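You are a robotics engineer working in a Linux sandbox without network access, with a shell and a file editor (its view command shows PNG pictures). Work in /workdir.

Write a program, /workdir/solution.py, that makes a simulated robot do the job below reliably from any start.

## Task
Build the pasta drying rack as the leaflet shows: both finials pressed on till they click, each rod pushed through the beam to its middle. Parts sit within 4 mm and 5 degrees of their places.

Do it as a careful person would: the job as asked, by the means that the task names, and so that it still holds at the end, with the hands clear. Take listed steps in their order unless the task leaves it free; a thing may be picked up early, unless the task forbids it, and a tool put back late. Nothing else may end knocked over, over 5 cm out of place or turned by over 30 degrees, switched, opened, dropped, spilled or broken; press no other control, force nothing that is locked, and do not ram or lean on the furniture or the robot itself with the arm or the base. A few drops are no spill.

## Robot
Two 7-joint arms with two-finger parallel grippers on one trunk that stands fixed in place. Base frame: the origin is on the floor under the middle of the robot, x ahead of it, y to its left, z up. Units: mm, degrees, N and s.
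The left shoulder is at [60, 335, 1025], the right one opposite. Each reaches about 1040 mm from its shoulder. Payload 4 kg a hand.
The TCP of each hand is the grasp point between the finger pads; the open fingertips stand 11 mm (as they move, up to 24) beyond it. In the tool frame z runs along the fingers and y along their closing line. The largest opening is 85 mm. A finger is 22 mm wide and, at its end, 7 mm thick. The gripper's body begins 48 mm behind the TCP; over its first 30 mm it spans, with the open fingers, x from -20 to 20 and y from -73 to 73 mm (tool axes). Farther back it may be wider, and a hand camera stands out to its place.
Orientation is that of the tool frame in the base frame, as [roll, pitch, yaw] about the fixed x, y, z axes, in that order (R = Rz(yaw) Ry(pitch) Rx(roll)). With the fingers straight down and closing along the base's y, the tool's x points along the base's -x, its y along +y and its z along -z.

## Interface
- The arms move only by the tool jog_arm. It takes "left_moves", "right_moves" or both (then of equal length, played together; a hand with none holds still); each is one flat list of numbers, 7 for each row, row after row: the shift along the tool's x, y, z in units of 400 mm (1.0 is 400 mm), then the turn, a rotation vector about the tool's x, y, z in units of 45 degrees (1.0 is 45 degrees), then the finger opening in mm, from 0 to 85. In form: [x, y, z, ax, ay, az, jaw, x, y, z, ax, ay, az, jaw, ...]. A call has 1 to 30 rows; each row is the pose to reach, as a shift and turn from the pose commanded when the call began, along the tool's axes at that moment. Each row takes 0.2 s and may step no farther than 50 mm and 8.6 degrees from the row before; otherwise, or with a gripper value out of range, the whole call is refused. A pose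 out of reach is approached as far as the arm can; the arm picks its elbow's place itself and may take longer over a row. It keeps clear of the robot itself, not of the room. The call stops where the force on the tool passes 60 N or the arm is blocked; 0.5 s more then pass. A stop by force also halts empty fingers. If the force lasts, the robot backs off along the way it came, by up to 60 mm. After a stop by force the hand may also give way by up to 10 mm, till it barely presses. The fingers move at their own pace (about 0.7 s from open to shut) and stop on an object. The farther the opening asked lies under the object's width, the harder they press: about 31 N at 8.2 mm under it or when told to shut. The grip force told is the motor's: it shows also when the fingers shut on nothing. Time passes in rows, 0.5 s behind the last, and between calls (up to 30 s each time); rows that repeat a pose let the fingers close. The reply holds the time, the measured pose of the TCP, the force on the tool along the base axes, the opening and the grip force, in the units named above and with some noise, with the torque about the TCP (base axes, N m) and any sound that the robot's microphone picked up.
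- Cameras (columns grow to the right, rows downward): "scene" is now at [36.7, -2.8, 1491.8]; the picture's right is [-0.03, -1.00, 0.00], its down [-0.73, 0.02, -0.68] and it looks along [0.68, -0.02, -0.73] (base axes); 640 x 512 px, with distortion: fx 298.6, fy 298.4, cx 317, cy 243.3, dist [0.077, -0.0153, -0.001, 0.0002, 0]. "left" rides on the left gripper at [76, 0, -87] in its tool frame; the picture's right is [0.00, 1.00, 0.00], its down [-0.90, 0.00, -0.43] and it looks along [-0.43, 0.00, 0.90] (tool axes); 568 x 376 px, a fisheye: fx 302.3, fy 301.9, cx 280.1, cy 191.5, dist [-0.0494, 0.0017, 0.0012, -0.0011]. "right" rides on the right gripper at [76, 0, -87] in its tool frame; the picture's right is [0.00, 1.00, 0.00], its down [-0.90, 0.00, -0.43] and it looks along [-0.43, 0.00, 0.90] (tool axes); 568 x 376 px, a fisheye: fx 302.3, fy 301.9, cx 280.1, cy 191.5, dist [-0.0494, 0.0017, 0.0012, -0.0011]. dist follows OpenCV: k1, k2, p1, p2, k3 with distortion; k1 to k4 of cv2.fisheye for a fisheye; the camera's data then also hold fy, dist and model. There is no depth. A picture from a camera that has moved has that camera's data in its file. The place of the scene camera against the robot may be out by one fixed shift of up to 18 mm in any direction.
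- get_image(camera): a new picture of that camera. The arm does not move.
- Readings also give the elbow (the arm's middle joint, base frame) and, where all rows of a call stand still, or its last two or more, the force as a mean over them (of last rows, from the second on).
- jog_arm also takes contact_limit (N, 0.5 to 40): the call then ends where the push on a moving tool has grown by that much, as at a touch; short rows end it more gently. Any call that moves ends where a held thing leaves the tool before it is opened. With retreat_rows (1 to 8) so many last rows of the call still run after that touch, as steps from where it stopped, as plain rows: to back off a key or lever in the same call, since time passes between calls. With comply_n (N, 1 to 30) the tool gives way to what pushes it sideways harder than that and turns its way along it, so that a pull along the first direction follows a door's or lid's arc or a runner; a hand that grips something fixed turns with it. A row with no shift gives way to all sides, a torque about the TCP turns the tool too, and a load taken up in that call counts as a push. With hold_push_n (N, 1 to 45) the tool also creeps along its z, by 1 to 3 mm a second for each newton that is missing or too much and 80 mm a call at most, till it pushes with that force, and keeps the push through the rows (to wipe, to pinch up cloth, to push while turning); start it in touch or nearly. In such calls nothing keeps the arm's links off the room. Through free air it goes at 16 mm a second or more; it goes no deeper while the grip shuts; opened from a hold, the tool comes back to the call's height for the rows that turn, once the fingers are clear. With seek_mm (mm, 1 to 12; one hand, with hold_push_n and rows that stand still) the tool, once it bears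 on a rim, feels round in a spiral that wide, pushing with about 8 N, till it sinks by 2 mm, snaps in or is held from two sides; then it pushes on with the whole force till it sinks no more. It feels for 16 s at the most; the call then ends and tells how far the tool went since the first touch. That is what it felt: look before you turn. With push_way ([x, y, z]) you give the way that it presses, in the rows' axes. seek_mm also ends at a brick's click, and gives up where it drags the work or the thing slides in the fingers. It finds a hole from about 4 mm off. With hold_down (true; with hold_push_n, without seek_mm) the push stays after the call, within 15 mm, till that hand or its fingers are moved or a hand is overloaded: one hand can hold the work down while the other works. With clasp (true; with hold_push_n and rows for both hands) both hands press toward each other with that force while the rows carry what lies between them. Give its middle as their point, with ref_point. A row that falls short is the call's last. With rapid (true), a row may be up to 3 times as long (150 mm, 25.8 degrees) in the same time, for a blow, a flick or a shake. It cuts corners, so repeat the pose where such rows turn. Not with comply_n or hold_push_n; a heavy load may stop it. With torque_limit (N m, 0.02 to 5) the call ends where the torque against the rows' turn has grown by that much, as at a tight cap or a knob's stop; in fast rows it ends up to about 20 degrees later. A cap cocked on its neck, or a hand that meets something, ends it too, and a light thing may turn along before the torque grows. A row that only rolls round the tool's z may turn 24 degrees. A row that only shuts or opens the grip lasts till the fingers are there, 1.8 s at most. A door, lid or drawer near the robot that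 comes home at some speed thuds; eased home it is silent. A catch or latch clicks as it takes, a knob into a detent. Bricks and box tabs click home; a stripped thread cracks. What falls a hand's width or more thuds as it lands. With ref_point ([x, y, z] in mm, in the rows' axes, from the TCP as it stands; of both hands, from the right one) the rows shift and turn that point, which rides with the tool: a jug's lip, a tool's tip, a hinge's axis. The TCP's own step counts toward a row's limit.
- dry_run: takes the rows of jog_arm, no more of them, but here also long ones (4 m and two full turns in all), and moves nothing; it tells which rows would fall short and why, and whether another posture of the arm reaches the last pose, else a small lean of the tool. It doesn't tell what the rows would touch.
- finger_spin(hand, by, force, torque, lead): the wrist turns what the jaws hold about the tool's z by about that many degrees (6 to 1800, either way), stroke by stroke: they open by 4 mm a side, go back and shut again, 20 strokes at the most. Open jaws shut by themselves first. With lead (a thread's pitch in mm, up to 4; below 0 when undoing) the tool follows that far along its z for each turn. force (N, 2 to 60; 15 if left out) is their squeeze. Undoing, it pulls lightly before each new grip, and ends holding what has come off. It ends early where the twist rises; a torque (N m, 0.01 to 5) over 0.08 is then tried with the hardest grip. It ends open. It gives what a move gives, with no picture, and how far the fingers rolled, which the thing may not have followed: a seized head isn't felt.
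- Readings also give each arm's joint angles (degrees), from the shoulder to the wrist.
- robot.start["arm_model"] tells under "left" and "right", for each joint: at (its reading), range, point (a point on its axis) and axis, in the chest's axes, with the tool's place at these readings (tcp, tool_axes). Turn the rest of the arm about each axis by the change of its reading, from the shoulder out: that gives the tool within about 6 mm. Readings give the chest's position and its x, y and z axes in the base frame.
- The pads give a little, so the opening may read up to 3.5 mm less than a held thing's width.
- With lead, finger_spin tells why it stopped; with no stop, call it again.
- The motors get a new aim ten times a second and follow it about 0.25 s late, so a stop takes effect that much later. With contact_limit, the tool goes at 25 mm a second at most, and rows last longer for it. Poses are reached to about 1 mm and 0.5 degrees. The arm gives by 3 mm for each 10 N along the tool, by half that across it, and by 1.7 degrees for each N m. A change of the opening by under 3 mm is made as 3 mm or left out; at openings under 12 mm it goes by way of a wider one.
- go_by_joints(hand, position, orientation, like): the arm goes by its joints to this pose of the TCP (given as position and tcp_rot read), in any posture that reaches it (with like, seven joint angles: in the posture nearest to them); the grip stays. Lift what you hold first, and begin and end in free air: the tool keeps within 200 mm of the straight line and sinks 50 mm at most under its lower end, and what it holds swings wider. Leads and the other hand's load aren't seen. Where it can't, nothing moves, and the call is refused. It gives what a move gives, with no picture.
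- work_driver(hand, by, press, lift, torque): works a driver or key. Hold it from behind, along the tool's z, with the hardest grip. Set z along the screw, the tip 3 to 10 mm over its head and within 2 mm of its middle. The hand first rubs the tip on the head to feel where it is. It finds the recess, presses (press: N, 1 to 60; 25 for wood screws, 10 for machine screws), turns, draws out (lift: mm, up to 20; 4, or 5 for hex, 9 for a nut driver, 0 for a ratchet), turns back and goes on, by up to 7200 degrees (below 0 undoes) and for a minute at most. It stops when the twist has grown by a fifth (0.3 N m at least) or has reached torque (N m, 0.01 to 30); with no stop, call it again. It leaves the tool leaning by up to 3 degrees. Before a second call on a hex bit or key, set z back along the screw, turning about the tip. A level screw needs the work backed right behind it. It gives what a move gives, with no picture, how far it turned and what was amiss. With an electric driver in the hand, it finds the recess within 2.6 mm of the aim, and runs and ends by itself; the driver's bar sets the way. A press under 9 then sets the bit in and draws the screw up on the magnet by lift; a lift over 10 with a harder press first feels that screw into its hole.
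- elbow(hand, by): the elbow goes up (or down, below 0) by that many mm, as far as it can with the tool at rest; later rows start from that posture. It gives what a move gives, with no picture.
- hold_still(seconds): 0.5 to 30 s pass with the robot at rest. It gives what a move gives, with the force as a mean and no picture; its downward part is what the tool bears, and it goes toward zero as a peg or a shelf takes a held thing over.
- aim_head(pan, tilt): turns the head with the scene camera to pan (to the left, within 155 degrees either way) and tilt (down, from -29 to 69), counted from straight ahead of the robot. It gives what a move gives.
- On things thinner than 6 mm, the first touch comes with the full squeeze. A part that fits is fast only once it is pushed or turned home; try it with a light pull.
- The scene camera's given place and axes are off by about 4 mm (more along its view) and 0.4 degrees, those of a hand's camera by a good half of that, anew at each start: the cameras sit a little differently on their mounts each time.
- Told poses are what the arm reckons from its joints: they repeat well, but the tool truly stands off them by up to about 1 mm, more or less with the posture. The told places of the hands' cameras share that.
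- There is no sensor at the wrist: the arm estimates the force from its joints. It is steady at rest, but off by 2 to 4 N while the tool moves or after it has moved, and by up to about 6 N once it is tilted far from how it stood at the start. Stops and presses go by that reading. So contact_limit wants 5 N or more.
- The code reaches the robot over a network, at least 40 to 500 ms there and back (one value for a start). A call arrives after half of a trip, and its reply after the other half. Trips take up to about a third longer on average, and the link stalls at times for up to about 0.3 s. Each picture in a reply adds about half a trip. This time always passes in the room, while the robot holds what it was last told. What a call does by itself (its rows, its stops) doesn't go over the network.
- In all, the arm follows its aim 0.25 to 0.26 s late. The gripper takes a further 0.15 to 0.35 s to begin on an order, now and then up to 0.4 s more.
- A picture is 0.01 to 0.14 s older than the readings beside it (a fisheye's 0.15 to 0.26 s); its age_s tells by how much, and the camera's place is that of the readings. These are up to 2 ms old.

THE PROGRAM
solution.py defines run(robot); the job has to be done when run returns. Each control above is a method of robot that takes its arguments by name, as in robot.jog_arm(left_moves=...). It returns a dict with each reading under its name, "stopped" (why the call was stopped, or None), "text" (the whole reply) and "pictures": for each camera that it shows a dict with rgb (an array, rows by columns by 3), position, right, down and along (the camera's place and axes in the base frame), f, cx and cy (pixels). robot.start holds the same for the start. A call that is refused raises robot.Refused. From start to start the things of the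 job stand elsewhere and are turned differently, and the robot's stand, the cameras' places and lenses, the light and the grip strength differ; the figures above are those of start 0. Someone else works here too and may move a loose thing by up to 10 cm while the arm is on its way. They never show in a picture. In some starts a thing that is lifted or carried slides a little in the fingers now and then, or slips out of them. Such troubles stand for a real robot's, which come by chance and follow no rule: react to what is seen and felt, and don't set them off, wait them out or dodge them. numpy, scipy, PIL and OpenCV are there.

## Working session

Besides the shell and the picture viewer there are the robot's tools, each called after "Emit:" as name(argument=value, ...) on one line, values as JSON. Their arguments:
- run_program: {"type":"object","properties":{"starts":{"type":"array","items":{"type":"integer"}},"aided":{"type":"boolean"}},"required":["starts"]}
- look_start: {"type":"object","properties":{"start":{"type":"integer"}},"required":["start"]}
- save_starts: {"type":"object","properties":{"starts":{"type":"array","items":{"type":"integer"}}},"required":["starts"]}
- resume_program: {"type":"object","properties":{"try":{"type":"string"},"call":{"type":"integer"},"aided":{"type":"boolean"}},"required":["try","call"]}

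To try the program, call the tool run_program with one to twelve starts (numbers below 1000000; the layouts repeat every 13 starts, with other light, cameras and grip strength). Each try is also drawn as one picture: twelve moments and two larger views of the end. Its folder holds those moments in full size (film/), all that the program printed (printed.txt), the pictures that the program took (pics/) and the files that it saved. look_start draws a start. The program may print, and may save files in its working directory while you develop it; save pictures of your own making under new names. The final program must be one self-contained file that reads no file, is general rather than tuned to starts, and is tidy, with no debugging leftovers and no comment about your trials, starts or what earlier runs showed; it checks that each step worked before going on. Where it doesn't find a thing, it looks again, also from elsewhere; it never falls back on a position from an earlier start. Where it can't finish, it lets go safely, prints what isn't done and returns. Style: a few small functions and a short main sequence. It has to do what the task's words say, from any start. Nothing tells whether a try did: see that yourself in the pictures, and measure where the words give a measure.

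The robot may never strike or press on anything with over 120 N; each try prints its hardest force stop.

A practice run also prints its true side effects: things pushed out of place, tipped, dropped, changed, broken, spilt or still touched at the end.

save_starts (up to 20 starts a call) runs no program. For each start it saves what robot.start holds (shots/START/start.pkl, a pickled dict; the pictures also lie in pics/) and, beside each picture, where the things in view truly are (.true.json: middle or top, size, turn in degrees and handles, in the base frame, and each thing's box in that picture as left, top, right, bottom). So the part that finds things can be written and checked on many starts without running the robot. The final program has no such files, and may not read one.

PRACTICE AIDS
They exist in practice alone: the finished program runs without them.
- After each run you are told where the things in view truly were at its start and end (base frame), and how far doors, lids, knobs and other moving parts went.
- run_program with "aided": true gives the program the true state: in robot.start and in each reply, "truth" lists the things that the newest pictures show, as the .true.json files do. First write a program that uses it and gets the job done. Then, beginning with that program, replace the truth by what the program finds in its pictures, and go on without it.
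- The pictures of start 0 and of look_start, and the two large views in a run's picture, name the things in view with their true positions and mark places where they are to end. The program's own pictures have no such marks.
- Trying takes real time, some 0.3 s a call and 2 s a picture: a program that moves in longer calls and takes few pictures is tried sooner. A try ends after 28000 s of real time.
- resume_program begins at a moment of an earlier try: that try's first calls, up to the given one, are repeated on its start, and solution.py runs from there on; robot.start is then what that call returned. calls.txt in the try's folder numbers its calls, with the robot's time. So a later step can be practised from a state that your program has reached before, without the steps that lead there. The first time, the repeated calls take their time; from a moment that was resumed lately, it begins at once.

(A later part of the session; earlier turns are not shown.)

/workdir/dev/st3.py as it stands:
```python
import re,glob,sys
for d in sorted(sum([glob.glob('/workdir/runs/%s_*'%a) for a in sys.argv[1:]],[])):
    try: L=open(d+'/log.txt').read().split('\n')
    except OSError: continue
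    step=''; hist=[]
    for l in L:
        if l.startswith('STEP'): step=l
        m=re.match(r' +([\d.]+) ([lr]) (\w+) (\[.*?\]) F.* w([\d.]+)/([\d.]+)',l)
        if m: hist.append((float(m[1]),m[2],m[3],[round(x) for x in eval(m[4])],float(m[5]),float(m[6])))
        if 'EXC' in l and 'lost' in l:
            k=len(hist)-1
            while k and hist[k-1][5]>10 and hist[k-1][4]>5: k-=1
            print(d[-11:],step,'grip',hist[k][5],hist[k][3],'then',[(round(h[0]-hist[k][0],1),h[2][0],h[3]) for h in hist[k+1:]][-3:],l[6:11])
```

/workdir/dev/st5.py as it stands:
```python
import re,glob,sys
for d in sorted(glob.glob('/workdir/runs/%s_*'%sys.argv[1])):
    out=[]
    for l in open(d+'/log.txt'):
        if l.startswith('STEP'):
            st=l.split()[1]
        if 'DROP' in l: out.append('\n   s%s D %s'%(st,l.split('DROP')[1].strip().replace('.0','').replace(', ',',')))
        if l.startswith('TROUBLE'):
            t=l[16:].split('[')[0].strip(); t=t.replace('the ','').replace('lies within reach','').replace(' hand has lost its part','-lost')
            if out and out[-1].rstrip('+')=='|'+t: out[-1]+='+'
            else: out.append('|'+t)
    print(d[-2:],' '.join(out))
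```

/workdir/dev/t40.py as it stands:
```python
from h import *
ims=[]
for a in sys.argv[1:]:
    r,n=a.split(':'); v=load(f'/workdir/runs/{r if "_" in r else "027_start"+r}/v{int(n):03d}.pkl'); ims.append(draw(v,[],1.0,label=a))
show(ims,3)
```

Emit:
run_program(starts=[50,51,52,53,54,55,56,57,58,59,60,61], aided=true)

```text
start 50: the program ran to its end; ended at 709 s after 253 calls; force stops 0; side effects: none; picture: runs/029_start50/film.png
truly, at the start (base frame, mm): pasta rack base middle [790.0, 42.0, 753.0], turned 101.0 degrees; rack upright middle [609.0, 127.0, 754.0], turned -81.0 degrees; rack upright middle [549.0, -160.0, 754.0], turned -81.0 degrees; rack beam middle [670.0, 13.0, 755.0], turned -90.0 degrees; drying rod middle [717.0, 420.0, 756.0], turned -98.0 degrees; drying rod middle [711.0, 378.0, 756.0], turned -98.0 degrees; drying rod middle [705.0, 336.0, 756.0], turned -98.0 degrees; drying rod middle [699.0, 295.0, 756.0], turned -98.0 degrees; drying rod middle [660.0, -319.0, 756.0], turned -99.0 degrees; drying rod middle [653.0, -360.0, 756.0], turned -99.0 degrees; drying rod middle [646.0, -402.0, 756.0], turned -99.0 degrees; drying rod middle [639.0, -443.0, 756.0], turned -99.0 degrees; rack finial middle [580.0, -14.0, 754.0], turned -92.0 degrees; rack finial middle [816.0, -191.0, 754.0], turned -102.0 degrees; rod rest middle [708.0, 357.0, 746.0], turned -98.0 degrees
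truly, at the end (base frame, mm): pasta rack base middle [790.0, 42.0, 753.0], turned 101.0 degrees; rack upright middle [760.0, 188.0, 854.0], turned 101.0 degrees; rack upright middle [819.0, -105.0, 854.0], turned 11.0 degrees; rack beam middle [789.0, 41.0, 932.0], turned -78.0 degrees; drying rod middle [717.0, 420.0, 756.0], turned -98.0 degrees; drying rod middle [711.0, 378.0, 756.0], turned -98.0 degrees; drying rod middle [705.0, 336.0, 756.0], turned -98.0 degrees; drying rod middle [699.0, 295.0, 756.0], turned -98.0 degrees; drying rod middle [660.0, -319.0, 756.0], turned -99.0 degrees; drying rod middle [653.0, -360.0, 756.0], turned -99.0 degrees; drying rod middle [646.0, -402.0, 756.0], turned -99.0 degrees; drying rod middle [639.0, -443.0, 756.0], turned -99.0 degrees; rack finial middle [760.0, 188.0, 961.0], turned -93.0 degrees; rack finial middle [825.0, -145.0, 754.0], turned 49.0 degrees; rod rest middle [708.0, 357.0, 746.0], turned -98.0 degrees; rod rest middle [650.0, -381.0, 746.0], turned -99.0 degrees
Trouble: the right hand has lost its part
Trouble: no finial lies within reach
Trouble: no finial lies within reach
Trouble: no finial lies within reach
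Trouble: no finial lies within reach
Trouble: no finial lies within reach
Trouble: no finial lies within reach
Stopped: no finial lies within reach
Not done: finial, rod, rod, rod, rod, rod, rod, rod, rod, centring

start 51: the program ran to its end; ended at 1431 s after 507 calls; force stops 0; side effects: none; picture: runs/029_start51/film.png
truly, at the start (base frame, mm): pasta rack base middle [453.0, 621.0, 753.0], turned -38.0 degrees; rack upright middle [260.0, 557.0, 754.0], turned -50.0 degrees; rack upright middle [430.0, 384.0, 754.0], turned -46.0 degrees; rack beam middle [440.0, 462.0, 755.0], turned -44.0 degrees; drying rod middle [122.0, 844.0, 756.0], turned -53.0 degrees; drying rod middle [148.0, 811.0, 756.0], turned -53.0 degrees; drying rod middle [173.0, 777.0, 756.0], turned -53.0 degrees; drying rod middle [199.0, 744.0, 756.0], turned -53.0 degrees; drying rod middle [693.0, 403.0, 756.0], turned -12.0 degrees; drying rod middle [734.0, 394.0, 756.0], turned -12.0 degrees; drying rod middle [775.0, 385.0, 756.0], turned -12.0 degrees; drying rod middle [816.0, 377.0, 756.0], turned -12.0 degrees; rack finial middle [281.0, 451.0, 754.0], turned 37.0 degrees; rack finial middle [491.0, 237.0, 754.0], turned -143.0 degrees; pasta rack leaflet middle [697.0, 758.0, 873.0], turned -49.0 degrees; rod rest middle [754.0, 390.0, 746.0], turned -12.0 degrees
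truly, at the end (base frame, mm): pasta rack base middle [453.0, 620.0, 753.0], turned -38.0 degrees; rack upright middle [572.0, 529.0, 854.0], turned -128.0 degrees; rack upright middle [334.0, 712.0, 854.0], turned 142.0 degrees; rack beam middle [453.0, 620.0, 932.0], turned -38.0 degrees; drying rod middle [122.0, 844.0, 756.0], turned -53.0 degrees; drying rod middle [148.0, 811.0, 756.0], turned -53.0 degrees; drying rod middle [173.0, 777.0, 756.0], turned -53.0 degrees; drying rod middle [199.0, 744.0, 756.0], turned -53.0 degrees; drying rod middle [693.0, 403.0, 756.0], turned -12.0 degrees; drying rod middle [734.0, 394.0, 756.0], turned -12.0 degrees; drying rod middle [775.0, 385.0, 756.0], turned -12.0 degrees; drying rod middle [816.0, 377.0, 756.0], turned -12.0 degrees; rack finial middle [56.0, 221.0, 60.0], turned 115.0 degrees; rack finial middle [334.0, 712.0, 961.0], turned -22.0 degrees; rod rest middle [160.0, 794.0, 746.0], turned -53.0 degrees; red tape gun middle [-50.0, 1031.0, 769.0], turned 55.0 degrees
Trouble: the left hand has lost its part
Trouble: the left hand has lost its part
Trouble: the upright is not where it was
Trouble: no finial lies within reach
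Trouble: no finial lies within reach
Trouble: no finial lies within reach
Trouble: no finial lies within reach
Trouble: no finial lies within reach
Trouble: no finial lies within reach
Trouble: no finial lies within reach
Stopped: no finial lies within reach
Not done: finial, rod, rod, rod, rod, rod, rod, rod, rod, centring

start 52: the program ran to its end; ended at 2240 s after 968 calls; force stops 0; side effects: none; picture: runs/029_start52/film.png
truly, at the start (base frame, mm): pasta rack base middle [794.0, -82.0, 753.0], turned -87.0 degrees; rack upright middle [584.0, 108.0, 754.0], turned -97.0 degrees; rack upright middle [584.0, -137.0, 754.0], turned -92.0 degrees; rack beam middle [523.0, -16.0, 755.0], turned 90.0 degrees; drying rod middle [739.0, 395.0, 756.0], turned -112.0 degrees; drying rod middle [723.0, 356.0, 756.0], turned -112.0 degrees; drying rod middle [707.0, 318.0, 756.0], turned -112.0 degrees; drying rod middle [691.0, 279.0, 756.0], turned -112.0 degrees; drying rod middle [670.0, -365.0, 756.0], turned -52.0 degrees; drying rod middle [696.0, -398.0, 756.0], turned -52.0 degrees; drying rod middle [722.0, -431.0, 756.0], turned -52.0 degrees; drying rod middle [749.0, -464.0, 756.0], turned -52.0 degrees; rack finial middle [662.0, 90.0, 754.0], turned -144.0 degrees; rack finial middle [649.0, -90.0, 754.0], turned -161.0 degrees; rod rest middle [709.0, -414.0, 746.0], turned -52.0 degrees
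truly, at the end (base frame, mm): pasta rack base middle [794.0, -82.0, 753.0], turned -87.0 degrees; rack upright middle [786.0, 68.0, 853.0], turned -177.0 degrees; rack upright middle [801.0, -232.0, 853.0], turned 3.0 degrees; rack beam middle [794.0, -82.0, 932.0], turned 93.0 degrees; drying rod middle [787.0, -33.0, 932.0], turned -87.0 degrees; drying rod middle [785.0, 33.0, 932.0], turned -87.0 degrees; drying rod middle [786.0, 0.0, 932.0], turned -87.0 degrees; drying rod middle [503.0, -289.0, 746.0], turned -126.0 degrees; drying rod middle [798.0, -165.0, 932.0], turned -87.0 degrees; drying rod middle [794.0, -131.0, 932.0], turned -88.0 degrees; drying rod middle [792.0, -99.0, 932.0], turned -88.0 degrees; drying rod middle [791.0, -66.0, 932.0], turned -88.0 degrees; rack finial middle [786.0, 68.0, 961.0], turned -175.0 degrees; rack finial middle [801.0, -232.0, 961.0], turned -161.0 degrees; rod rest middle [709.0, -414.0, 746.0], turned -52.0 degrees; rod rest middle [715.0, 336.0, 746.0], turned -113.0 degrees
Trouble: the left hand has lost its part
Trouble: the right hand has lost its part
Trouble: the left hand has lost its part
Trouble: the left hand has lost its part
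Trouble: the left hand has lost its part
Trouble: the rod is not where it was
Trouble: the rod is not where it was
Trouble: the rod is not where it was
Trouble: no rod lies within reach
Trouble: no rod lies within reach
Trouble: no rod lies within reach
Trouble: no rod lies within reach
Trouble: no rod lies within reach
Trouble: no rod lies within reach
Trouble: no rod lies within reach
Stopped: no rod lies within reach
Not done: rod, centring

start 53: the program ran to its end; ended at 1258 s after 555 calls; force stops 0; side effects: pr finial0 on the floor; picture: runs/029_start53/film.png
truly, at the start (base frame, mm): pasta rack base middle [806.0, -45.0, 753.0], turned 75.0 degrees; rack upright middle [596.0, 33.0, 754.0], turned -100.0 degrees; rack upright middle [609.0, -210.0, 754.0], turned -82.0 degrees; rack beam middle [670.0, -117.0, 755.0], turned -91.0 degrees; drying rod middle [654.0, 348.0, 756.0], turned -64.0 degrees; drying rod middle [673.0, 310.0, 756.0], turned -64.0 degrees; drying rod middle [691.0, 273.0, 756.0], turned -64.0 degrees; drying rod middle [710.0, 235.0, 756.0], turned -64.0 degrees; drying rod middle [762.0, -378.0, 756.0], turned -106.0 degrees; drying rod middle [750.0, -418.0, 756.0], turned -106.0 degrees; drying rod middle [738.0, -458.0, 756.0], turned -106.0 degrees; drying rod middle [727.0, -499.0, 756.0], turned -106.0 degrees; rack finial middle [524.0, 151.0, 754.0], turned -162.0 degrees; rack finial middle [608.0, -352.0, 754.0], turned -152.0 degrees; rod rest middle [682.0, 291.0, 746.0], turned -64.0 degrees; rod rest middle [744.0, -438.0, 746.0], turned -106.0 degrees
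truly, at the end (base frame, mm): pasta rack base middle [806.0, -45.0, 753.0], turned 75.0 degrees; rack upright middle [844.0, 100.0, 854.0], turned 164.0 degrees; rack upright middle [768.0, -191.0, 854.0], turned -15.0 degrees; rack beam middle [806.0, -45.0, 932.0], turned -105.0 degrees; drying rod middle [654.0, 348.0, 756.0], turned -64.0 degrees; drying rod middle [673.0, 310.0, 756.0], turned -64.0 degrees; drying rod middle [691.0, 273.0, 756.0], turned -64.0 degrees; drying rod middle [710.0, 235.0, 756.0], turned -64.0 degrees; drying rod middle [768.0, -380.0, 756.0], turned -106.0 degrees; drying rod middle [750.0, -418.0, 756.0], turned -106.0 degrees; drying rod middle [738.0, -458.0, 756.0], turned -106.0 degrees; drying rod middle [727.0, -499.0, 756.0], turned -106.0 degrees; rack finial middle [302.0, -251.0, 14.0], turned 5.0 degrees; rack finial middle [844.0, 100.0, 961.0], turned -147.0 degrees; rod rest middle [682.0, 291.0, 746.0], turned -64.0 degrees
Trouble: the upright is not where it should be
Trouble: the upright is not where it should be
Trouble: the right hand has lost its part
Trouble: the left hand has lost its part
Trouble: no finial lies within reach
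Trouble: no finial lies within reach
Trouble: no finial lies within reach
Trouble: no finial lies within reach
Trouble: no finial lies within reach
Trouble: no finial lies within reach
Trouble: no finial lies within reach
Stopped: no finial lies within reach
Not done: finial, rod, rod, rod, rod, rod, rod, rod, rod, centring

start 54: the program ran to its end; ended at 1196 s after 432 calls; force stops 0; side effects: pr beam on the floor; pr finial1 on the floor; picture: runs/029_start54/film.png
truly, at the start (base frame, mm): pasta rack base middle [786.0, 11.0, 753.0], turned -95.0 degrees; rack upright middle [580.0, 111.0, 754.0], turned -90.0 degrees; rack upright middle [571.0, -125.0, 754.0], turned -88.0 degrees; rack beam middle [656.0, 4.0, 755.0], turned -97.0 degrees; drying rod middle [654.0, 387.0, 756.0], turned -65.0 degrees; drying rod middle [671.0, 349.0, 756.0], turned -65.0 degrees; drying rod middle [689.0, 311.0, 756.0], turned -65.0 degrees; drying rod middle [706.0, 273.0, 756.0], turned -65.0 degrees; drying rod middle [747.0, -325.0, 756.0], turned -82.0 degrees; drying rod middle [753.0, -367.0, 756.0], turned -82.0 degrees; drying rod middle [759.0, -409.0, 756.0], turned -82.0 degrees; drying rod middle [764.0, -450.0, 756.0], turned -82.0 degrees; rack finial middle [532.0, 36.0, 754.0], turned 162.0 degrees; rack finial middle [519.0, -56.0, 754.0], turned 128.0 degrees; rod rest middle [756.0, -388.0, 746.0], turned -82.0 degrees; rod rest middle [680.0, 330.0, 746.0], turned -65.0 degrees
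truly, at the end (base frame, mm): pasta rack base middle [786.0, 11.0, 753.0], turned -95.0 degrees; rack upright middle [800.0, 160.0, 853.0], turned 175.0 degrees; rack upright middle [773.0, -139.0, 853.0], turned -95.0 degrees; rack beam middle [117.0, -318.0, 42.0], turned 76.0 degrees; drying rod middle [653.0, 396.0, 756.0], turned -69.0 degrees; drying rod middle [669.0, 357.0, 756.0], turned -68.0 degrees; drying rod middle [685.0, 319.0, 756.0], turned -68.0 degrees; drying rod middle [692.0, 276.0, 756.0], turned 111.0 degrees; drying rod middle [747.0, -325.0, 756.0], turned -82.0 degrees; drying rod middle [753.0, -367.0, 756.0], turned -82.0 degrees; drying rod middle [759.0, -409.0, 756.0], turned -82.0 degrees; drying rod middle [764.0, -450.0, 756.0], turned -82.0 degrees; rack finial middle [532.0, 36.0, 754.0], turned 162.0 degrees; rack finial middle [360.0, -198.0, 14.0], turned 46.0 degrees; rod rest middle [756.0, -388.0, 746.0], turned -82.0 degrees; rod rest middle [677.0, 338.0, 746.0], turned -68.0 degrees
Trouble: the upright is not where it was
Trouble: the right hand has lost its part
Trouble: the left hand has lost its part
Trouble: no beam lies within reach
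Trouble: no beam lies within reach
Trouble: no beam lies within reach
Trouble: no beam lies within reach
Trouble: no beam lies within reach
Trouble: no beam lies within reach
Stopped: no beam lies within reach
Not done: beam, finial, finial, rod, rod, rod, rod, rod, rod, rod, rod, centring

start 55: the program ran to its end; ended at 997 s after 508 calls; force stops 0; side effects: none; picture: runs/029_start55/film.png
truly, at the start (base frame, mm): pasta rack base middle [787.0, -65.0, 753.0], turned -87.0 degrees; rack upright middle [570.0, 132.0, 754.0], turned -86.0 degrees; rack upright middle [578.0, -133.0, 754.0], turned -93.0 degrees; rack beam middle [638.0, -83.0, 755.0], turned -87.0 degrees; drying rod middle [732.0, 402.0, 756.0], turned -87.0 degrees; drying rod middle [734.0, 361.0, 756.0], turned -87.0 degrees; drying rod middle [736.0, 319.0, 756.0], turned -87.0 degrees; drying rod middle [738.0, 277.0, 756.0], turned -87.0 degrees; drying rod middle [716.0, -327.0, 756.0], turned -106.0 degrees; drying rod middle [704.0, -368.0, 756.0], turned -106.0 degrees; drying rod middle [692.0, -408.0, 756.0], turned -106.0 degrees; drying rod middle [681.0, -448.0, 756.0], turned -106.0 degrees; rack finial middle [683.0, 139.0, 754.0], turned -162.0 degrees; rack finial middle [522.0, -202.0, 754.0], turned -2.0 degrees; rod rest middle [698.0, -388.0, 746.0], turned -106.0 degrees; rod rest middle [735.0, 340.0, 746.0], turned -87.0 degrees
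truly, at the end (base frame, mm): pasta rack base middle [787.0, -65.0, 753.0], turned -87.0 degrees; rack upright middle [780.0, 85.0, 853.0], turned -177.0 degrees; rack upright middle [794.0, -215.0, 853.0], turned 3.0 degrees; rack beam middle [787.0, -65.0, 932.0], turned -87.0 degrees; drying rod middle [781.0, 51.0, 932.0], turned -87.0 degrees; drying rod middle [782.0, 17.0, 932.0], turned -87.0 degrees; drying rod middle [784.0, -16.0, 932.0], turned -87.0 degrees; drying rod middle [785.0, -49.0, 932.0], turned -87.0 degrees; drying rod middle [787.0, -81.0, 932.0], turned -88.0 degrees; drying rod middle [790.0, -114.0, 932.0], turned -87.0 degrees; drying rod middle [792.0, -147.0, 932.0], turned -87.0 degrees; drying rod middle [792.0, -180.0, 932.0], turned -87.0 degrees; rack finial middle [780.0, 85.0, 961.0], turned 178.0 degrees; rack finial middle [794.0, -214.0, 961.0], turned -49.0 degrees; rod rest middle [735.0, 340.0, 746.0], turned -87.0 degrees; rod rest middle [698.0, -388.0, 746.0], turned -106.0 degrees
Trouble: the right hand has lost its part
Trouble: the left hand has lost its part
The rack is built.

start 56: the program ran to its end; ended at 1102 s after 299 calls; force stops 0; side effects: none; picture: runs/029_start56/film.png
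truly, at the start (base frame, mm): pasta rack base middle [795.0, -35.0, 753.0], turned -107.0 degrees; rack upright middle [574.0, 82.0, 754.0], turned -83.0 degrees; rack upright middle [563.0, -213.0, 754.0], turned -87.0 degrees; rack beam middle [652.0, -14.0, 755.0], turned -88.0 degrees; drying rod middle [766.0, 381.0, 756.0], turned -91.0 degrees; drying rod middle [765.0, 339.0, 756.0], turned -91.0 degrees; drying rod middle [765.0, 297.0, 756.0], turned -91.0 degrees; drying rod middle [764.0, 255.0, 756.0], turned -91.0 degrees; drying rod middle [752.0, -291.0, 756.0], turned -80.0 degrees; drying rod middle [759.0, -332.0, 756.0], turned -80.0 degrees; drying rod middle [767.0, -373.0, 756.0], turned -80.0 degrees; drying rod middle [775.0, -415.0, 756.0], turned -80.0 degrees; rack finial middle [511.0, 54.0, 754.0], turned 124.0 degrees; rack finial middle [496.0, -280.0, 754.0], turned 65.0 degrees
truly, at the end (base frame, mm): pasta rack base middle [795.0, -35.0, 753.0], turned -107.0 degrees; rack upright middle [963.0, 273.0, 754.0], turned 158.0 degrees; rack upright middle [838.0, 108.0, 853.0], turned 73.0 degrees; rack beam middle [652.0, -14.0, 755.0], turned -88.0 degrees; drying rod middle [766.0, 381.0, 756.0], turned -91.0 degrees; drying rod middle [767.0, 312.0, 756.0], turned 91.0 degrees; drying rod middle [760.0, 297.0, 756.0], turned 89.0 degrees; drying rod middle [764.0, 255.0, 756.0], turned -91.0 degrees; drying rod middle [752.0, -291.0, 756.0], turned -80.0 degrees; drying rod middle [759.0, -332.0, 756.0], turned -80.0 degrees; drying rod middle [767.0, -373.0, 756.0], turned -80.0 degrees; drying rod middle [775.0, -415.0, 756.0], turned -80.0 degrees; rack finial middle [511.0, 54.0, 754.0], turned 124.0 degrees; rack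 finial middle [496.0, -280.0, 754.0], turned 65.0 degrees
truly, parts that move: brown carton right bottom flap turns from 90 (shut) to 0 (open) degrees: -0 at the start, -0 to -0 on the way, -0 at the end
Trouble: the left hand has lost its part
Trouble: no upright lies within reach
Trouble: no upright lies within reach
Trouble: no upright lies within reach
Trouble: no upright lies within reach
Trouble: no upright lies within reach
Trouble: no upright lies within reach
Trouble: no upright lies within reach
Stopped: no upright lies within reach
Not done: upright, beam, finial, finial, rod, rod, rod, rod, rod, rod, rod, rod, centring

start 57: the program ran to its end; ended at 1451 s after 705 calls; force stops 0; side effects: none; picture: runs/029_start57/film.png
truly, at the start (base frame, mm): pasta rack base middle [830.0, -115.0, 753.0], turned -94.0 degrees; rack upright middle [559.0, 96.0, 754.0], turned -103.0 degrees; rack upright middle [529.0, -180.0, 754.0], turned -88.0 degrees; rack beam middle [660.0, -100.0, 755.0], turned -94.0 degrees; drying rod middle [735.0, 376.0, 756.0], turned -79.0 degrees; drying rod middle [742.0, 334.0, 756.0], turned -79.0 degrees; drying rod middle [750.0, 293.0, 756.0], turned -79.0 degrees; drying rod middle [758.0, 252.0, 756.0], turned -79.0 degrees; drying rod middle [746.0, -367.0, 756.0], turned -73.0 degrees; drying rod middle [758.0, -407.0, 756.0], turned -73.0 degrees; drying rod middle [770.0, -447.0, 756.0], turned -73.0 degrees; drying rod middle [782.0, -487.0, 756.0], turned -73.0 degrees; rack finial middle [724.0, 72.0, 754.0], turned -165.0 degrees; rack finial middle [718.0, -259.0, 754.0], turned 8.0 degrees; red tape gun middle [694.0, 614.0, 769.0], turned 10.0 degrees; brown carton right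 bottom flap middle [610.0, 850.0, 744.0], turned to -0.0 degrees (shut 90.0, open 0.0)
truly, at the end (base frame, mm): pasta rack base middle [831.0, -115.0, 753.0], turned -93.0 degrees; rack upright middle [839.0, 35.0, 853.0], turned -93.0 degrees; rack upright middle [822.0, -264.0, 853.0], turned -3.0 degrees; rack beam middle [831.0, -115.0, 932.0], turned -93.0 degrees; drying rod middle [835.0, -33.0, 932.0], turned -94.0 degrees; drying rod middle [836.0, 0.0, 932.0], turned -93.0 degrees; drying rod middle [833.0, -65.0, 932.0], turned -94.0 degrees; drying rod middle [833.0, -98.0, 932.0], turned 86.0 degrees; drying rod middle [830.0, -132.0, 932.0], turned -93.0 degrees; drying rod middle [824.0, -231.0, 932.0], turned -93.0 degrees; drying rod middle [829.0, -164.0, 932.0], turned -94.0 degrees; drying rod middle [825.0, -198.0, 932.0], turned -93.0 degrees; rack finial middle [839.0, 35.0, 961.0], turned -168.0 degrees; rack finial middle [822.0, -264.0, 961.0], turned -7.0 degrees; red tape gun middle [694.0, 614.0, 769.0], turned 10.0 degrees; brown carton right bottom flap middle [610.0, 850.0, 744.0], turned to -0.0 degrees (shut 90.0, open 0.0)
truly, parts that move: brown carton right bottom flap turns from 90 (shut) to 0 (open) degrees: -0 at the start, -0 to -0 on the way, -0 at the end; brown carton right wall turns from 90 (shut) to 0 (open) degrees: 2 at the start, 2 to 2 on the way, 2 at the end; brown carton back bottom flap turns from 90 (shut) to 0 (open) degrees: 0 at the start, 0 to 0 on the way, 0 at the end
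Trouble: the left hand has lost its part
Trouble: the left hand has lost its part
Trouble: the right hand has lost its part
Trouble: the finial is not where it was
Trouble: the right hand has lost its part
Trouble: the left hand has lost its part
Trouble: the right hand has lost its part
Trouble: the right hand has lost its part
Trouble: the right hand has lost its part
The rack is built.

start 58: the program ran to its end; ended at 825 s after 334 calls; force stops 0; side effects: none; picture: runs/029_start58/film.png
truly, at the start (base frame, mm): pasta rack base middle [772.0, -65.0, 753.0], turned -102.0 degrees; rack upright middle [566.0, 126.0, 754.0], turned -93.0 degrees; rack upright middle [568.0, -169.0, 754.0], turned -94.0 degrees; rack beam middle [630.0, 7.0, 755.0], turned -88.0 degrees; drying rod middle [665.0, 406.0, 756.0], turned -96.0 degrees; drying rod middle [661.0, 364.0, 756.0], turned -96.0 degrees; drying rod middle [656.0, 322.0, 756.0], turned -96.0 degrees; drying rod middle [652.0, 280.0, 756.0], turned -96.0 degrees; drying rod middle [727.0, -367.0, 756.0], turned -55.0 degrees; drying rod middle [751.0, -401.0, 756.0], turned -55.0 degrees; drying rod middle [775.0, -435.0, 756.0], turned -55.0 degrees; drying rod middle [799.0, -470.0, 756.0], turned -55.0 degrees; rack finial middle [509.0, 147.0, 754.0], turned 64.0 degrees; rack finial middle [619.0, -211.0, 754.0], turned -93.0 degrees; rod rest middle [658.0, 343.0, 746.0], turned -96.0 degrees
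truly, at the end (base frame, mm): pasta rack base middle [772.0, -65.0, 753.0], turned -102.0 degrees; rack upright middle [151.0, -127.0, 60.0], turned -65.0 degrees; rack upright middle [803.0, 82.0, 853.0], turned -13.0 degrees; rack beam middle [629.0, 7.0, 755.0], turned -88.0 degrees; drying rod middle [665.0, 406.0, 756.0], turned -96.0 degrees; drying rod middle [661.0, 364.0, 756.0], turned -96.0 degrees; drying rod middle [656.0, 322.0, 756.0], turned -96.0 degrees; drying rod middle [652.0, 280.0, 756.0], turned -96.0 degrees; drying rod middle [727.0, -367.0, 756.0], turned -55.0 degrees; drying rod middle [751.0, -401.0, 756.0], turned -55.0 degrees; drying rod middle [775.0, -435.0, 756.0], turned -55.0 degrees; drying rod middle [799.0, -470.0, 756.0], turned -55.0 degrees; rack finial middle [509.0, 147.0, 754.0], turned 64.0 degrees; rack finial middle [619.0, -211.0, 754.0], turned -93.0 degrees; rod rest middle [763.0, -418.0, 746.0], turned -55.0 degrees; rod rest middle [658.0, 343.0, 746.0], turned -96.0 degrees
Trouble: the left hand has lost its part
Trouble: no upright lies within reach
Trouble: no upright lies within reach
Trouble: no upright lies within reach
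Trouble: no upright lies within reach
Trouble: no upright lies within reach
Trouble: no upright lies within reach
Trouble: no upright lies within reach
Stopped: no upright lies within reach
Not done: upright, beam, finial, finial, rod, rod, rod, rod, rod, rod, rod, rod, centring

start 59: the program ran to its end; ended at 893 s after 330 calls; force stops 0; side effects: none; picture: runs/029_start59/film.png
truly, at the start (base frame, mm): pasta rack base middle [831.0, -152.0, 753.0], turned -82.0 degrees; rack upright middle [584.0, 1.0, 754.0], turned -89.0 degrees; rack upright middle [591.0, -260.0, 754.0], turned -85.0 degrees; rack beam middle [661.0, -188.0, 755.0], turned -93.0 degrees; drying rod middle [664.0, 299.0, 756.0], turned -70.0 degrees; drying rod middle [679.0, 259.0, 756.0], turned -70.0 degrees; drying rod middle [693.0, 220.0, 756.0], turned -70.0 degrees; drying rod middle [707.0, 180.0, 756.0], turned -70.0 degrees; drying rod middle [689.0, -441.0, 756.0], turned -112.0 degrees; drying rod middle [674.0, -480.0, 756.0], turned -112.0 degrees; drying rod middle [658.0, -519.0, 756.0], turned -112.0 degrees; drying rod middle [643.0, -558.0, 756.0], turned -112.0 degrees; rack finial middle [529.0, 14.0, 754.0], turned -53.0 degrees; rack finial middle [525.0, -195.0, 754.0], turned -7.0 degrees; rod rest middle [666.0, -500.0, 746.0], turned -112.0 degrees; rod rest middle [686.0, 239.0, 746.0], turned -70.0 degrees
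truly, at the end (base frame, mm): pasta rack base middle [841.0, -126.0, 753.0], turned -74.0 degrees; rack upright middle [801.0, 19.0, 853.0], turned -165.0 degrees; rack upright middle [882.0, -270.0, 853.0], turned 16.0 degrees; rack beam middle [865.0, -215.0, 781.0], turned -109.0 degrees; drying rod middle [664.0, 299.0, 756.0], turned -70.0 degrees; drying rod middle [679.0, 259.0, 756.0], turned -70.0 degrees; drying rod middle [693.0, 220.0, 756.0], turned -70.0 degrees; drying rod middle [707.0, 180.0, 756.0], turned -70.0 degrees; drying rod middle [689.0, -441.0, 756.0], turned -112.0 degrees; drying rod middle [674.0, -480.0, 756.0], turned -112.0 degrees; drying rod middle [658.0, -519.0, 756.0], turned -112.0 degrees; drying rod middle [643.0, -558.0, 756.0], turned -112.0 degrees; rack finial middle [521.0, 45.0, 754.0], turned -56.0 degrees; rack finial middle [525.0, -195.0, 754.0], turned -7.0 degrees; rod rest middle [686.0, 239.0, 746.0], turned -70.0 degrees; rod rest middle [666.0, -500.0, 746.0], turned -112.0 degrees
Trouble: the right hand was held up: None
Trouble: the base is not where it should be
Trouble: the right hand has lost its part
Trouble: the right hand has lost its part
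Trouble: the beam is not where it should be
Trouble: the base is not where it should be
Trouble: the base is not where it should be
Trouble: the base is not where it should be
Trouble: the base is not where it should be
Stopped: the base is not where it should be
Not done: beam, finial, finial, rod, rod, rod, rod, rod, rod, rod, rod, centring

start 60: the program ran to its end; ended at 919 s after 272 calls; force stops 0; side effects: none; picture: runs/029_start60/film.png
truly, at the start (base frame, mm): pasta rack base middle [829.0, 10.0, 753.0], turned -79.0 degrees; rack upright middle [603.0, 144.0, 754.0], turned -79.0 degrees; rack upright middle [634.0, -144.0, 754.0], turned -83.0 degrees; rack beam middle [691.0, -24.0, 755.0], turned -90.0 degrees; drying rod middle [748.0, 427.0, 756.0], turned -78.0 degrees; drying rod middle [757.0, 386.0, 756.0], turned -78.0 degrees; drying rod middle [765.0, 345.0, 756.0], turned -78.0 degrees; drying rod middle [774.0, 303.0, 756.0], turned -78.0 degrees; drying rod middle [699.0, -342.0, 756.0], turned -80.0 degrees; drying rod middle [707.0, -384.0, 756.0], turned -80.0 degrees; drying rod middle [714.0, -425.0, 756.0], turned -80.0 degrees; drying rod middle [721.0, -466.0, 756.0], turned -80.0 degrees; rack finial middle [673.0, 213.0, 754.0], turned -54.0 degrees; rack finial middle [764.0, -256.0, 754.0], turned 22.0 degrees
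truly, at the end (base frame, mm): pasta rack base middle [829.0, 10.0, 753.0], turned -79.0 degrees; rack upright middle [801.0, 157.0, 853.0], turned -169.0 degrees; rack upright middle [858.0, -138.0, 853.0], turned 11.0 degrees; rack beam middle [829.0, 9.0, 932.0], turned -79.0 degrees; drying rod middle [748.0, 427.0, 756.0], turned -78.0 degrees; drying rod middle [757.0, 386.0, 756.0], turned -78.0 degrees; drying rod middle [765.0, 345.0, 756.0], turned -78.0 degrees; drying rod middle [774.0, 303.0, 756.0], turned -78.0 degrees; drying rod middle [699.0, -342.0, 756.0], turned -80.0 degrees; drying rod middle [707.0, -384.0, 756.0], turned -80.0 degrees; drying rod middle [714.0, -425.0, 756.0], turned -80.0 degrees; drying rod middle [721.0, -466.0, 756.0], turned -80.0 degrees; rack finial middle [801.0, 157.0, 961.0], turned -52.0 degrees; rack finial middle [776.0, -85.0, 754.0], turned 15.0 degrees; rod rest middle [710.0, -404.0, 746.0], turned -80.0 degrees
Trouble: the right hand has lost its part
Trouble: the right hand has lost its part
Trouble: no finial lies within reach
Trouble: no finial lies within reach
Trouble: no finial lies within reach
Trouble: no finial lies within reach
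Trouble: no finial lies within reach
Trouble: no finial lies within reach
Stopped: no finial lies within reach
Not done: finial, rod, rod, rod, rod, rod, rod, rod, rod, centring

start 61: the program ran to its end; ended at 957 s after 326 calls; force stops 0; side effects: none; picture: runs/029_start61/film.png
truly, at the start (base frame, mm): pasta rack base middle [792.0, 12.0, 753.0], turned -71.0 degrees; rack upright middle [573.0, 146.0, 754.0], turned -83.0 degrees; rack upright middle [548.0, -100.0, 754.0], turned -93.0 degrees; rack beam middle [651.0, -19.0, 755.0], turned -90.0 degrees; drying rod middle [681.0, 403.0, 756.0], turned -61.0 degrees; drying rod middle [702.0, 366.0, 756.0], turned -61.0 degrees; drying rod middle [722.0, 330.0, 756.0], turned -61.0 degrees; drying rod middle [743.0, 293.0, 756.0], turned -61.0 degrees; drying rod middle [767.0, -332.0, 756.0], turned -89.0 degrees; drying rod middle [767.0, -374.0, 756.0], turned -89.0 degrees; drying rod middle [768.0, -416.0, 756.0], turned -89.0 degrees; drying rod middle [768.0, -458.0, 756.0], turned -89.0 degrees; rack finial middle [513.0, 210.0, 754.0], turned -93.0 degrees; rack finial middle [854.0, -227.0, 754.0], turned 7.0 degrees; rod rest middle [712.0, 348.0, 746.0], turned -61.0 degrees
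truly, at the end (base frame, mm): pasta rack base middle [792.0, 12.0, 753.0], turned -71.0 degrees; rack upright middle [742.0, 154.0, 854.0], turned 110.0 degrees; rack upright middle [842.0, -129.0, 854.0], turned 20.0 degrees; rack beam middle [792.0, 12.0, 932.0], turned -71.0 degrees; drying rod middle [681.0, 403.0, 756.0], turned -61.0 degrees; drying rod middle [702.0, 366.0, 756.0], turned -61.0 degrees; drying rod middle [722.0, 330.0, 756.0], turned -61.0 degrees; drying rod middle [753.0, 299.0, 756.0], turned -61.0 degrees; drying rod middle [767.0, -332.0, 756.0], turned -89.0 degrees; drying rod middle [767.0, -374.0, 756.0], turned -89.0 degrees; drying rod middle [768.0, -416.0, 756.0], turned -89.0 degrees; drying rod middle [768.0, -458.0, 756.0], turned -89.0 degrees; rack finial middle [742.0, 154.0, 961.0], turned -100.0 degrees; rack finial middle [867.0, -194.0, 754.0], turned 61.0 degrees; rod rest middle [767.0, -395.0, 746.0], turned -89.0 degrees; rod rest middle [712.0, 348.0, 746.0], turned -61.0 degrees
Trouble: the right hand has lost its part
Trouble: the left hand has lost its part
Trouble: the right hand has lost its part
Trouble: no finial lies within reach
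Trouble: no finial lies within reach
Trouble: no finial lies within reach
Trouble: no finial lies within reach
Trouble: no finial lies within reach
Trouble: no finial lies within reach
Stopped: no finial lies within reach
Not done: finial, rod, rod, rod, rod, rod, rod, rod, rod, centring
```

```bash
cd /workdir; python dev/st5.py 029; python dev/st3.py 029 | grep -v "'m', \[[0-9, -]*\])\] move $" | cut -c1-170
```

```text
50 
   s4 D finial [815,-208,862] |right-lost |no finial +++++
51 
   s0 D upright [269,592,855] |left-lost+ |upright is not where it was |no finial ++++++
52 
   s0 D upright [757,35,883] |left-lost 
   s2 D beam [522,-16,846] |right-lost 
   s3 D finial [748,62,1026] |left-lost 
   s5 D rod [781,286,887] |left-lost 
   s7 D rod [718,89,995] |left-lost |rod is not where it was++ |no rod ++++++
53 
   s1 D upright [847,-113,1160] |upright is not where it should be+ 
   s2 D beam [625,-55,885] |right-lost 
   s3 D finial [524,150,844] |left-lost |no finial ++++++
54 |upright is not where it was 
   s1 D upright [756,34,1088] |right-lost 
   s2 D beam [548,-117,936] |left-lost |no beam +++++
55 
   s1 D upright [712,-123,878] |right-lost 
   s12 D rod [674,-422,855] |left-lost
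56 
   s0 D upright [784,248,886] |left-lost |no upright ++++++
57 
   s0 D upright [559,96,845] |left-lost+ 
   s4 D finial [718,-260,845] |right-lost |finial is not where it was |right-lost |left-lost 
   s10 D rod [781,-280,1003] |right-lost+ 
   s11 D rod [806,-350,970] |right-lost
58 
   s0 D upright [676,-33,970] |left-lost |no upright ++++++
59 
   s1 D upright [803,-296,916] |right hand was held up: None |base is not where it should be 
   s2 D beam [587,-32,918] |right-lost+ |beam is not where it should be |base is not where it should be+++
60 
   s2 D beam [664,-11,872] |right-lost 
   s4 D finial [764,-257,844] |right-lost |no finial +++++
61 
   s1 D upright [697,-76,886] |right-lost 
   s2 D beam [759,72,1050] |left-lost 
   s4 D finial [863,-250,908] |right-lost |no finial +++++
029_start51 STEP 0 upright 82 grip 39.3 [440, 374, 768] then [] move 
029_start57 STEP 0 upright 46 grip 43.7 [542, 114, 768] then [] move 
029_start57 STEP 4 finial 257 grip 43.9 [651, -164, 768] then [(1.8, 'm', [650, -163, 858])] swing
029_start57 STEP 8 rod 416 grip 43.8 [688, 238, 769] then [(2.2, 'm', [688, 239, 860])] swing
029_start57 STEP 10 rod 538 grip 44.3 [701, -469, 770] then [] move 
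029_start59 STEP 2 beam 191 grip 37.4 [575, 17, 780] then [] move 
```

```bash
cd /workdir; for s in 50 52 56 59 60 61; do echo "== $s"; awk '/DROP/{buf=""} {buf=buf"\n"$0} END{print buf}' runs/029_start$s/log.txt | grep 'look v\|SURVEY\|TROUBLE' | head -24 | sed 's/ *look //; s/SURVEY \[[^]]*\]/S/; s/TROUBLE Trouble the/T/; s/TROUBLE Trouble/T/' | cut -c1-38 | tr '\n' ' ' | cut -c1-400; echo; done
```

```text
== 50
T right hand has lost its part ['inser v24 v25 v26   S [('fin', 821.0, -144.0, 754.0), (' T no finial lies within reach ['fetch' v27 v28 v29   S [('fin', 822.0, -146.0, 754.0), (' T no finial lies within reach ['fetch' v30 v31 v32   S [('fin', 822.0, -144.0, 754.0), (' T no finial lies within reach ['fetch' v33 v34 v35   S [('fin', 822.0, -144.0, 754.0), (' T no finial lies within reach ['fetch' v

== 52
T left hand has lost its part ['insert v68 v69 v70 v71 v72 v73 v74 v75 v76   S [('rod', 723.0, -429.0, 756.0), (' v77 T rod is not where it was ['fetch', 'f v78 v79 v80 v81 v82 v83 v84 v85 v86   S [('rod', 719.0, -431.0, 756.0), (' v87 

== 56
T left hand has lost its part ['insert v8 v9 v10 v11 v12 v13 v14 v15 v16   S [('bea', 649.0, -15.0, 755.0), ('u v17 v18 v19 v20 T no upright lies within reach ['fetch v21 v22 v23 v24 v25 v26 v27 v28 

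== 59
T right hand has lost its part ['inser v33 v34 v35   S [('bea', 582.0, 24.0, 755.0), ('fi v36 v37 T right hand has lost its part ['fetch v38 v39 v40   S [('bea', 607.0, -13.0, 754.0), ('f v41 v42 v43 v44 v45 v46 T beam is not where it should be ['sig v47 v48 v49   S [('fin', 522.0, 45.0, 754.0), ('fi v50 

== 60
T right hand has lost its part ['fetch v28 v29 v30   S [('fin', 775.0, -87.0, 754.0), ('r T no finial lies within reach ['fetch' v31 v32 v33   S [('fin', 773.0, -85.0, 754.0), ('r T no finial lies within reach ['fetch' v34 v35 v36   S [('fin', 774.0, -87.0, 754.0), ('r T no finial lies within reach ['fetch' v37 v38 v39   S [('fin', 774.0, -88.0, 754.0), ('r T no finial lies within reach ['fetch' v

== 61
T right hand has lost its part ['inser v40 v41 v42   S [('fin', 860.0, -194.0, 754.0), (' v43 T no finial lies within reach ['fetch' v44 v45 v46   S [('fin', 860.0, -194.0, 754.0), (' T no finial lies within reach ['fetch' v47 v48 v49   S [('fin', 861.0, -194.0, 754.0), (' T no finial lies within reach ['fetch' v50 v51 v52   S [('fin', 860.0, -194.0, 754.0), (' T no finial lies within reach ['fetc
```

Emit:
save_starts(starts=[50,52,56,59,60,61])

```text
shots/50: start.pkl, pics/000_scene.true.json, pics/000_right.true.json, pics/000_left.true.json
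shots/52: start.pkl, pics/000_scene.true.json, pics/000_right.true.json, pics/000_left.true.json
shots/56: start.pkl, pics/000_scene.true.json, pics/000_right.true.json, pics/000_left.true.json
shots/59: start.pkl, pics/000_scene.true.json, pics/000_right.true.json, pics/000_left.true.json
shots/60: start.pkl, pics/000_scene.true.json, pics/000_right.true.json, pics/000_left.true.json
shots/61: start.pkl, pics/000_scene.true.json, pics/000_right.true.json, pics/000_left.true.json
```

```bash
cd /workdir/dev; python t40.py 029_start50:26 029_start52:70 029_start52:77 029_start56:8 029_start59:45 029_start59:46 029_start60:29 029_start61:42 029_start61:43; cd ..; grep SURVEY runs/029_start52/log.txt | tail -n 11 | sed 's/\.0//g; s/, /,/g' | cut -c1-200 | cut -d']' -f2- | head -6; awk '/DROP/{buf=""} {buf=buf"\n"$0} END{print buf}' runs/029_start52/log.txt | grep 'plan_taking (\|TROUBLE' | sed 's/\.0//g; s/, /,/g' | cut -c1-120 | head -12
```

```text
 [('rod',721,-430,756),('rod',748,-462,756),('rod',669,-364,756),('rod',723,355,756),('rod',692,277,756),('rod',695,-397,756),('rod',707,315,756),('rod',802,240,7
 [('rod',723,-429,756),('rod',747,-464,756),('rod',668,-365,756),('rod',767,263,746),('rod',695,-397,756),('rod',753,-140,772)]
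 [('rod',719,-431,756),('rod',746,-463,756),('rod',668,-365,756),('rod',766,258,756),('rod',694,-397,756),('rod',751,-124,783)]
 [('rod',719,-432,756),('rod',747,-464,756),('rod',667,-365,756),('rod',766,258,756),('rod',695,-397,756),('rod',750,-63,783)]
 [('rod',748,-462,756),('rod',719,-431,756),('rod',668,-364,756),('rod',766,263,746),('rod',695,-397,756)]
 []
TROUBLE Trouble the left hand has lost its part ['insert','travel','travel','_sw','_drop','move','read']
  < plan_taking ('right',(55,25,60),[753.3,-140.1,772,0,0,-89.3],[24,0,0],'')
TROUBLE Trouble the rod is not where it was ['fetch','fetch','grip_part']
  < plan_taking ('right',(57,8,70),[750.7,-123.9,783,-0,-0,-88.2],[24,0,0],'')
TROUBLE Trouble the rod is not where it was ['fetch','fetch','grip_part']
  < plan_taking ('right',(57,8,70),[750,-62.7,783,-0,-0,-88.9],[24,0,0],'')
TROUBLE Trouble the rod is not where it was ['fetch','fetch','grip_part']
  < plan_taking ('left',(-72,54,0),[766.2,263.1,746.1,0,0,-28.3],[-12,0,0],'')
  < plan_taking ('right',(-72,47,15),[747.9,-462.1,756,0,-0,38.5],[0,0,0],'')
  < plan_taking ('right',(-72,47,15),[719.1,-431.3,756.1,0,-0,38.5],[0,0,0],'')
  < plan_taking ('right',(-72,47,15),[695.4,-396.9,756,-0,0,38.4],[12,0,0],'')
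  < plan_taking ('right',(55,25,60),[668.2,-364.1,756,0,-0,38.5],[0,0,0],'')
```

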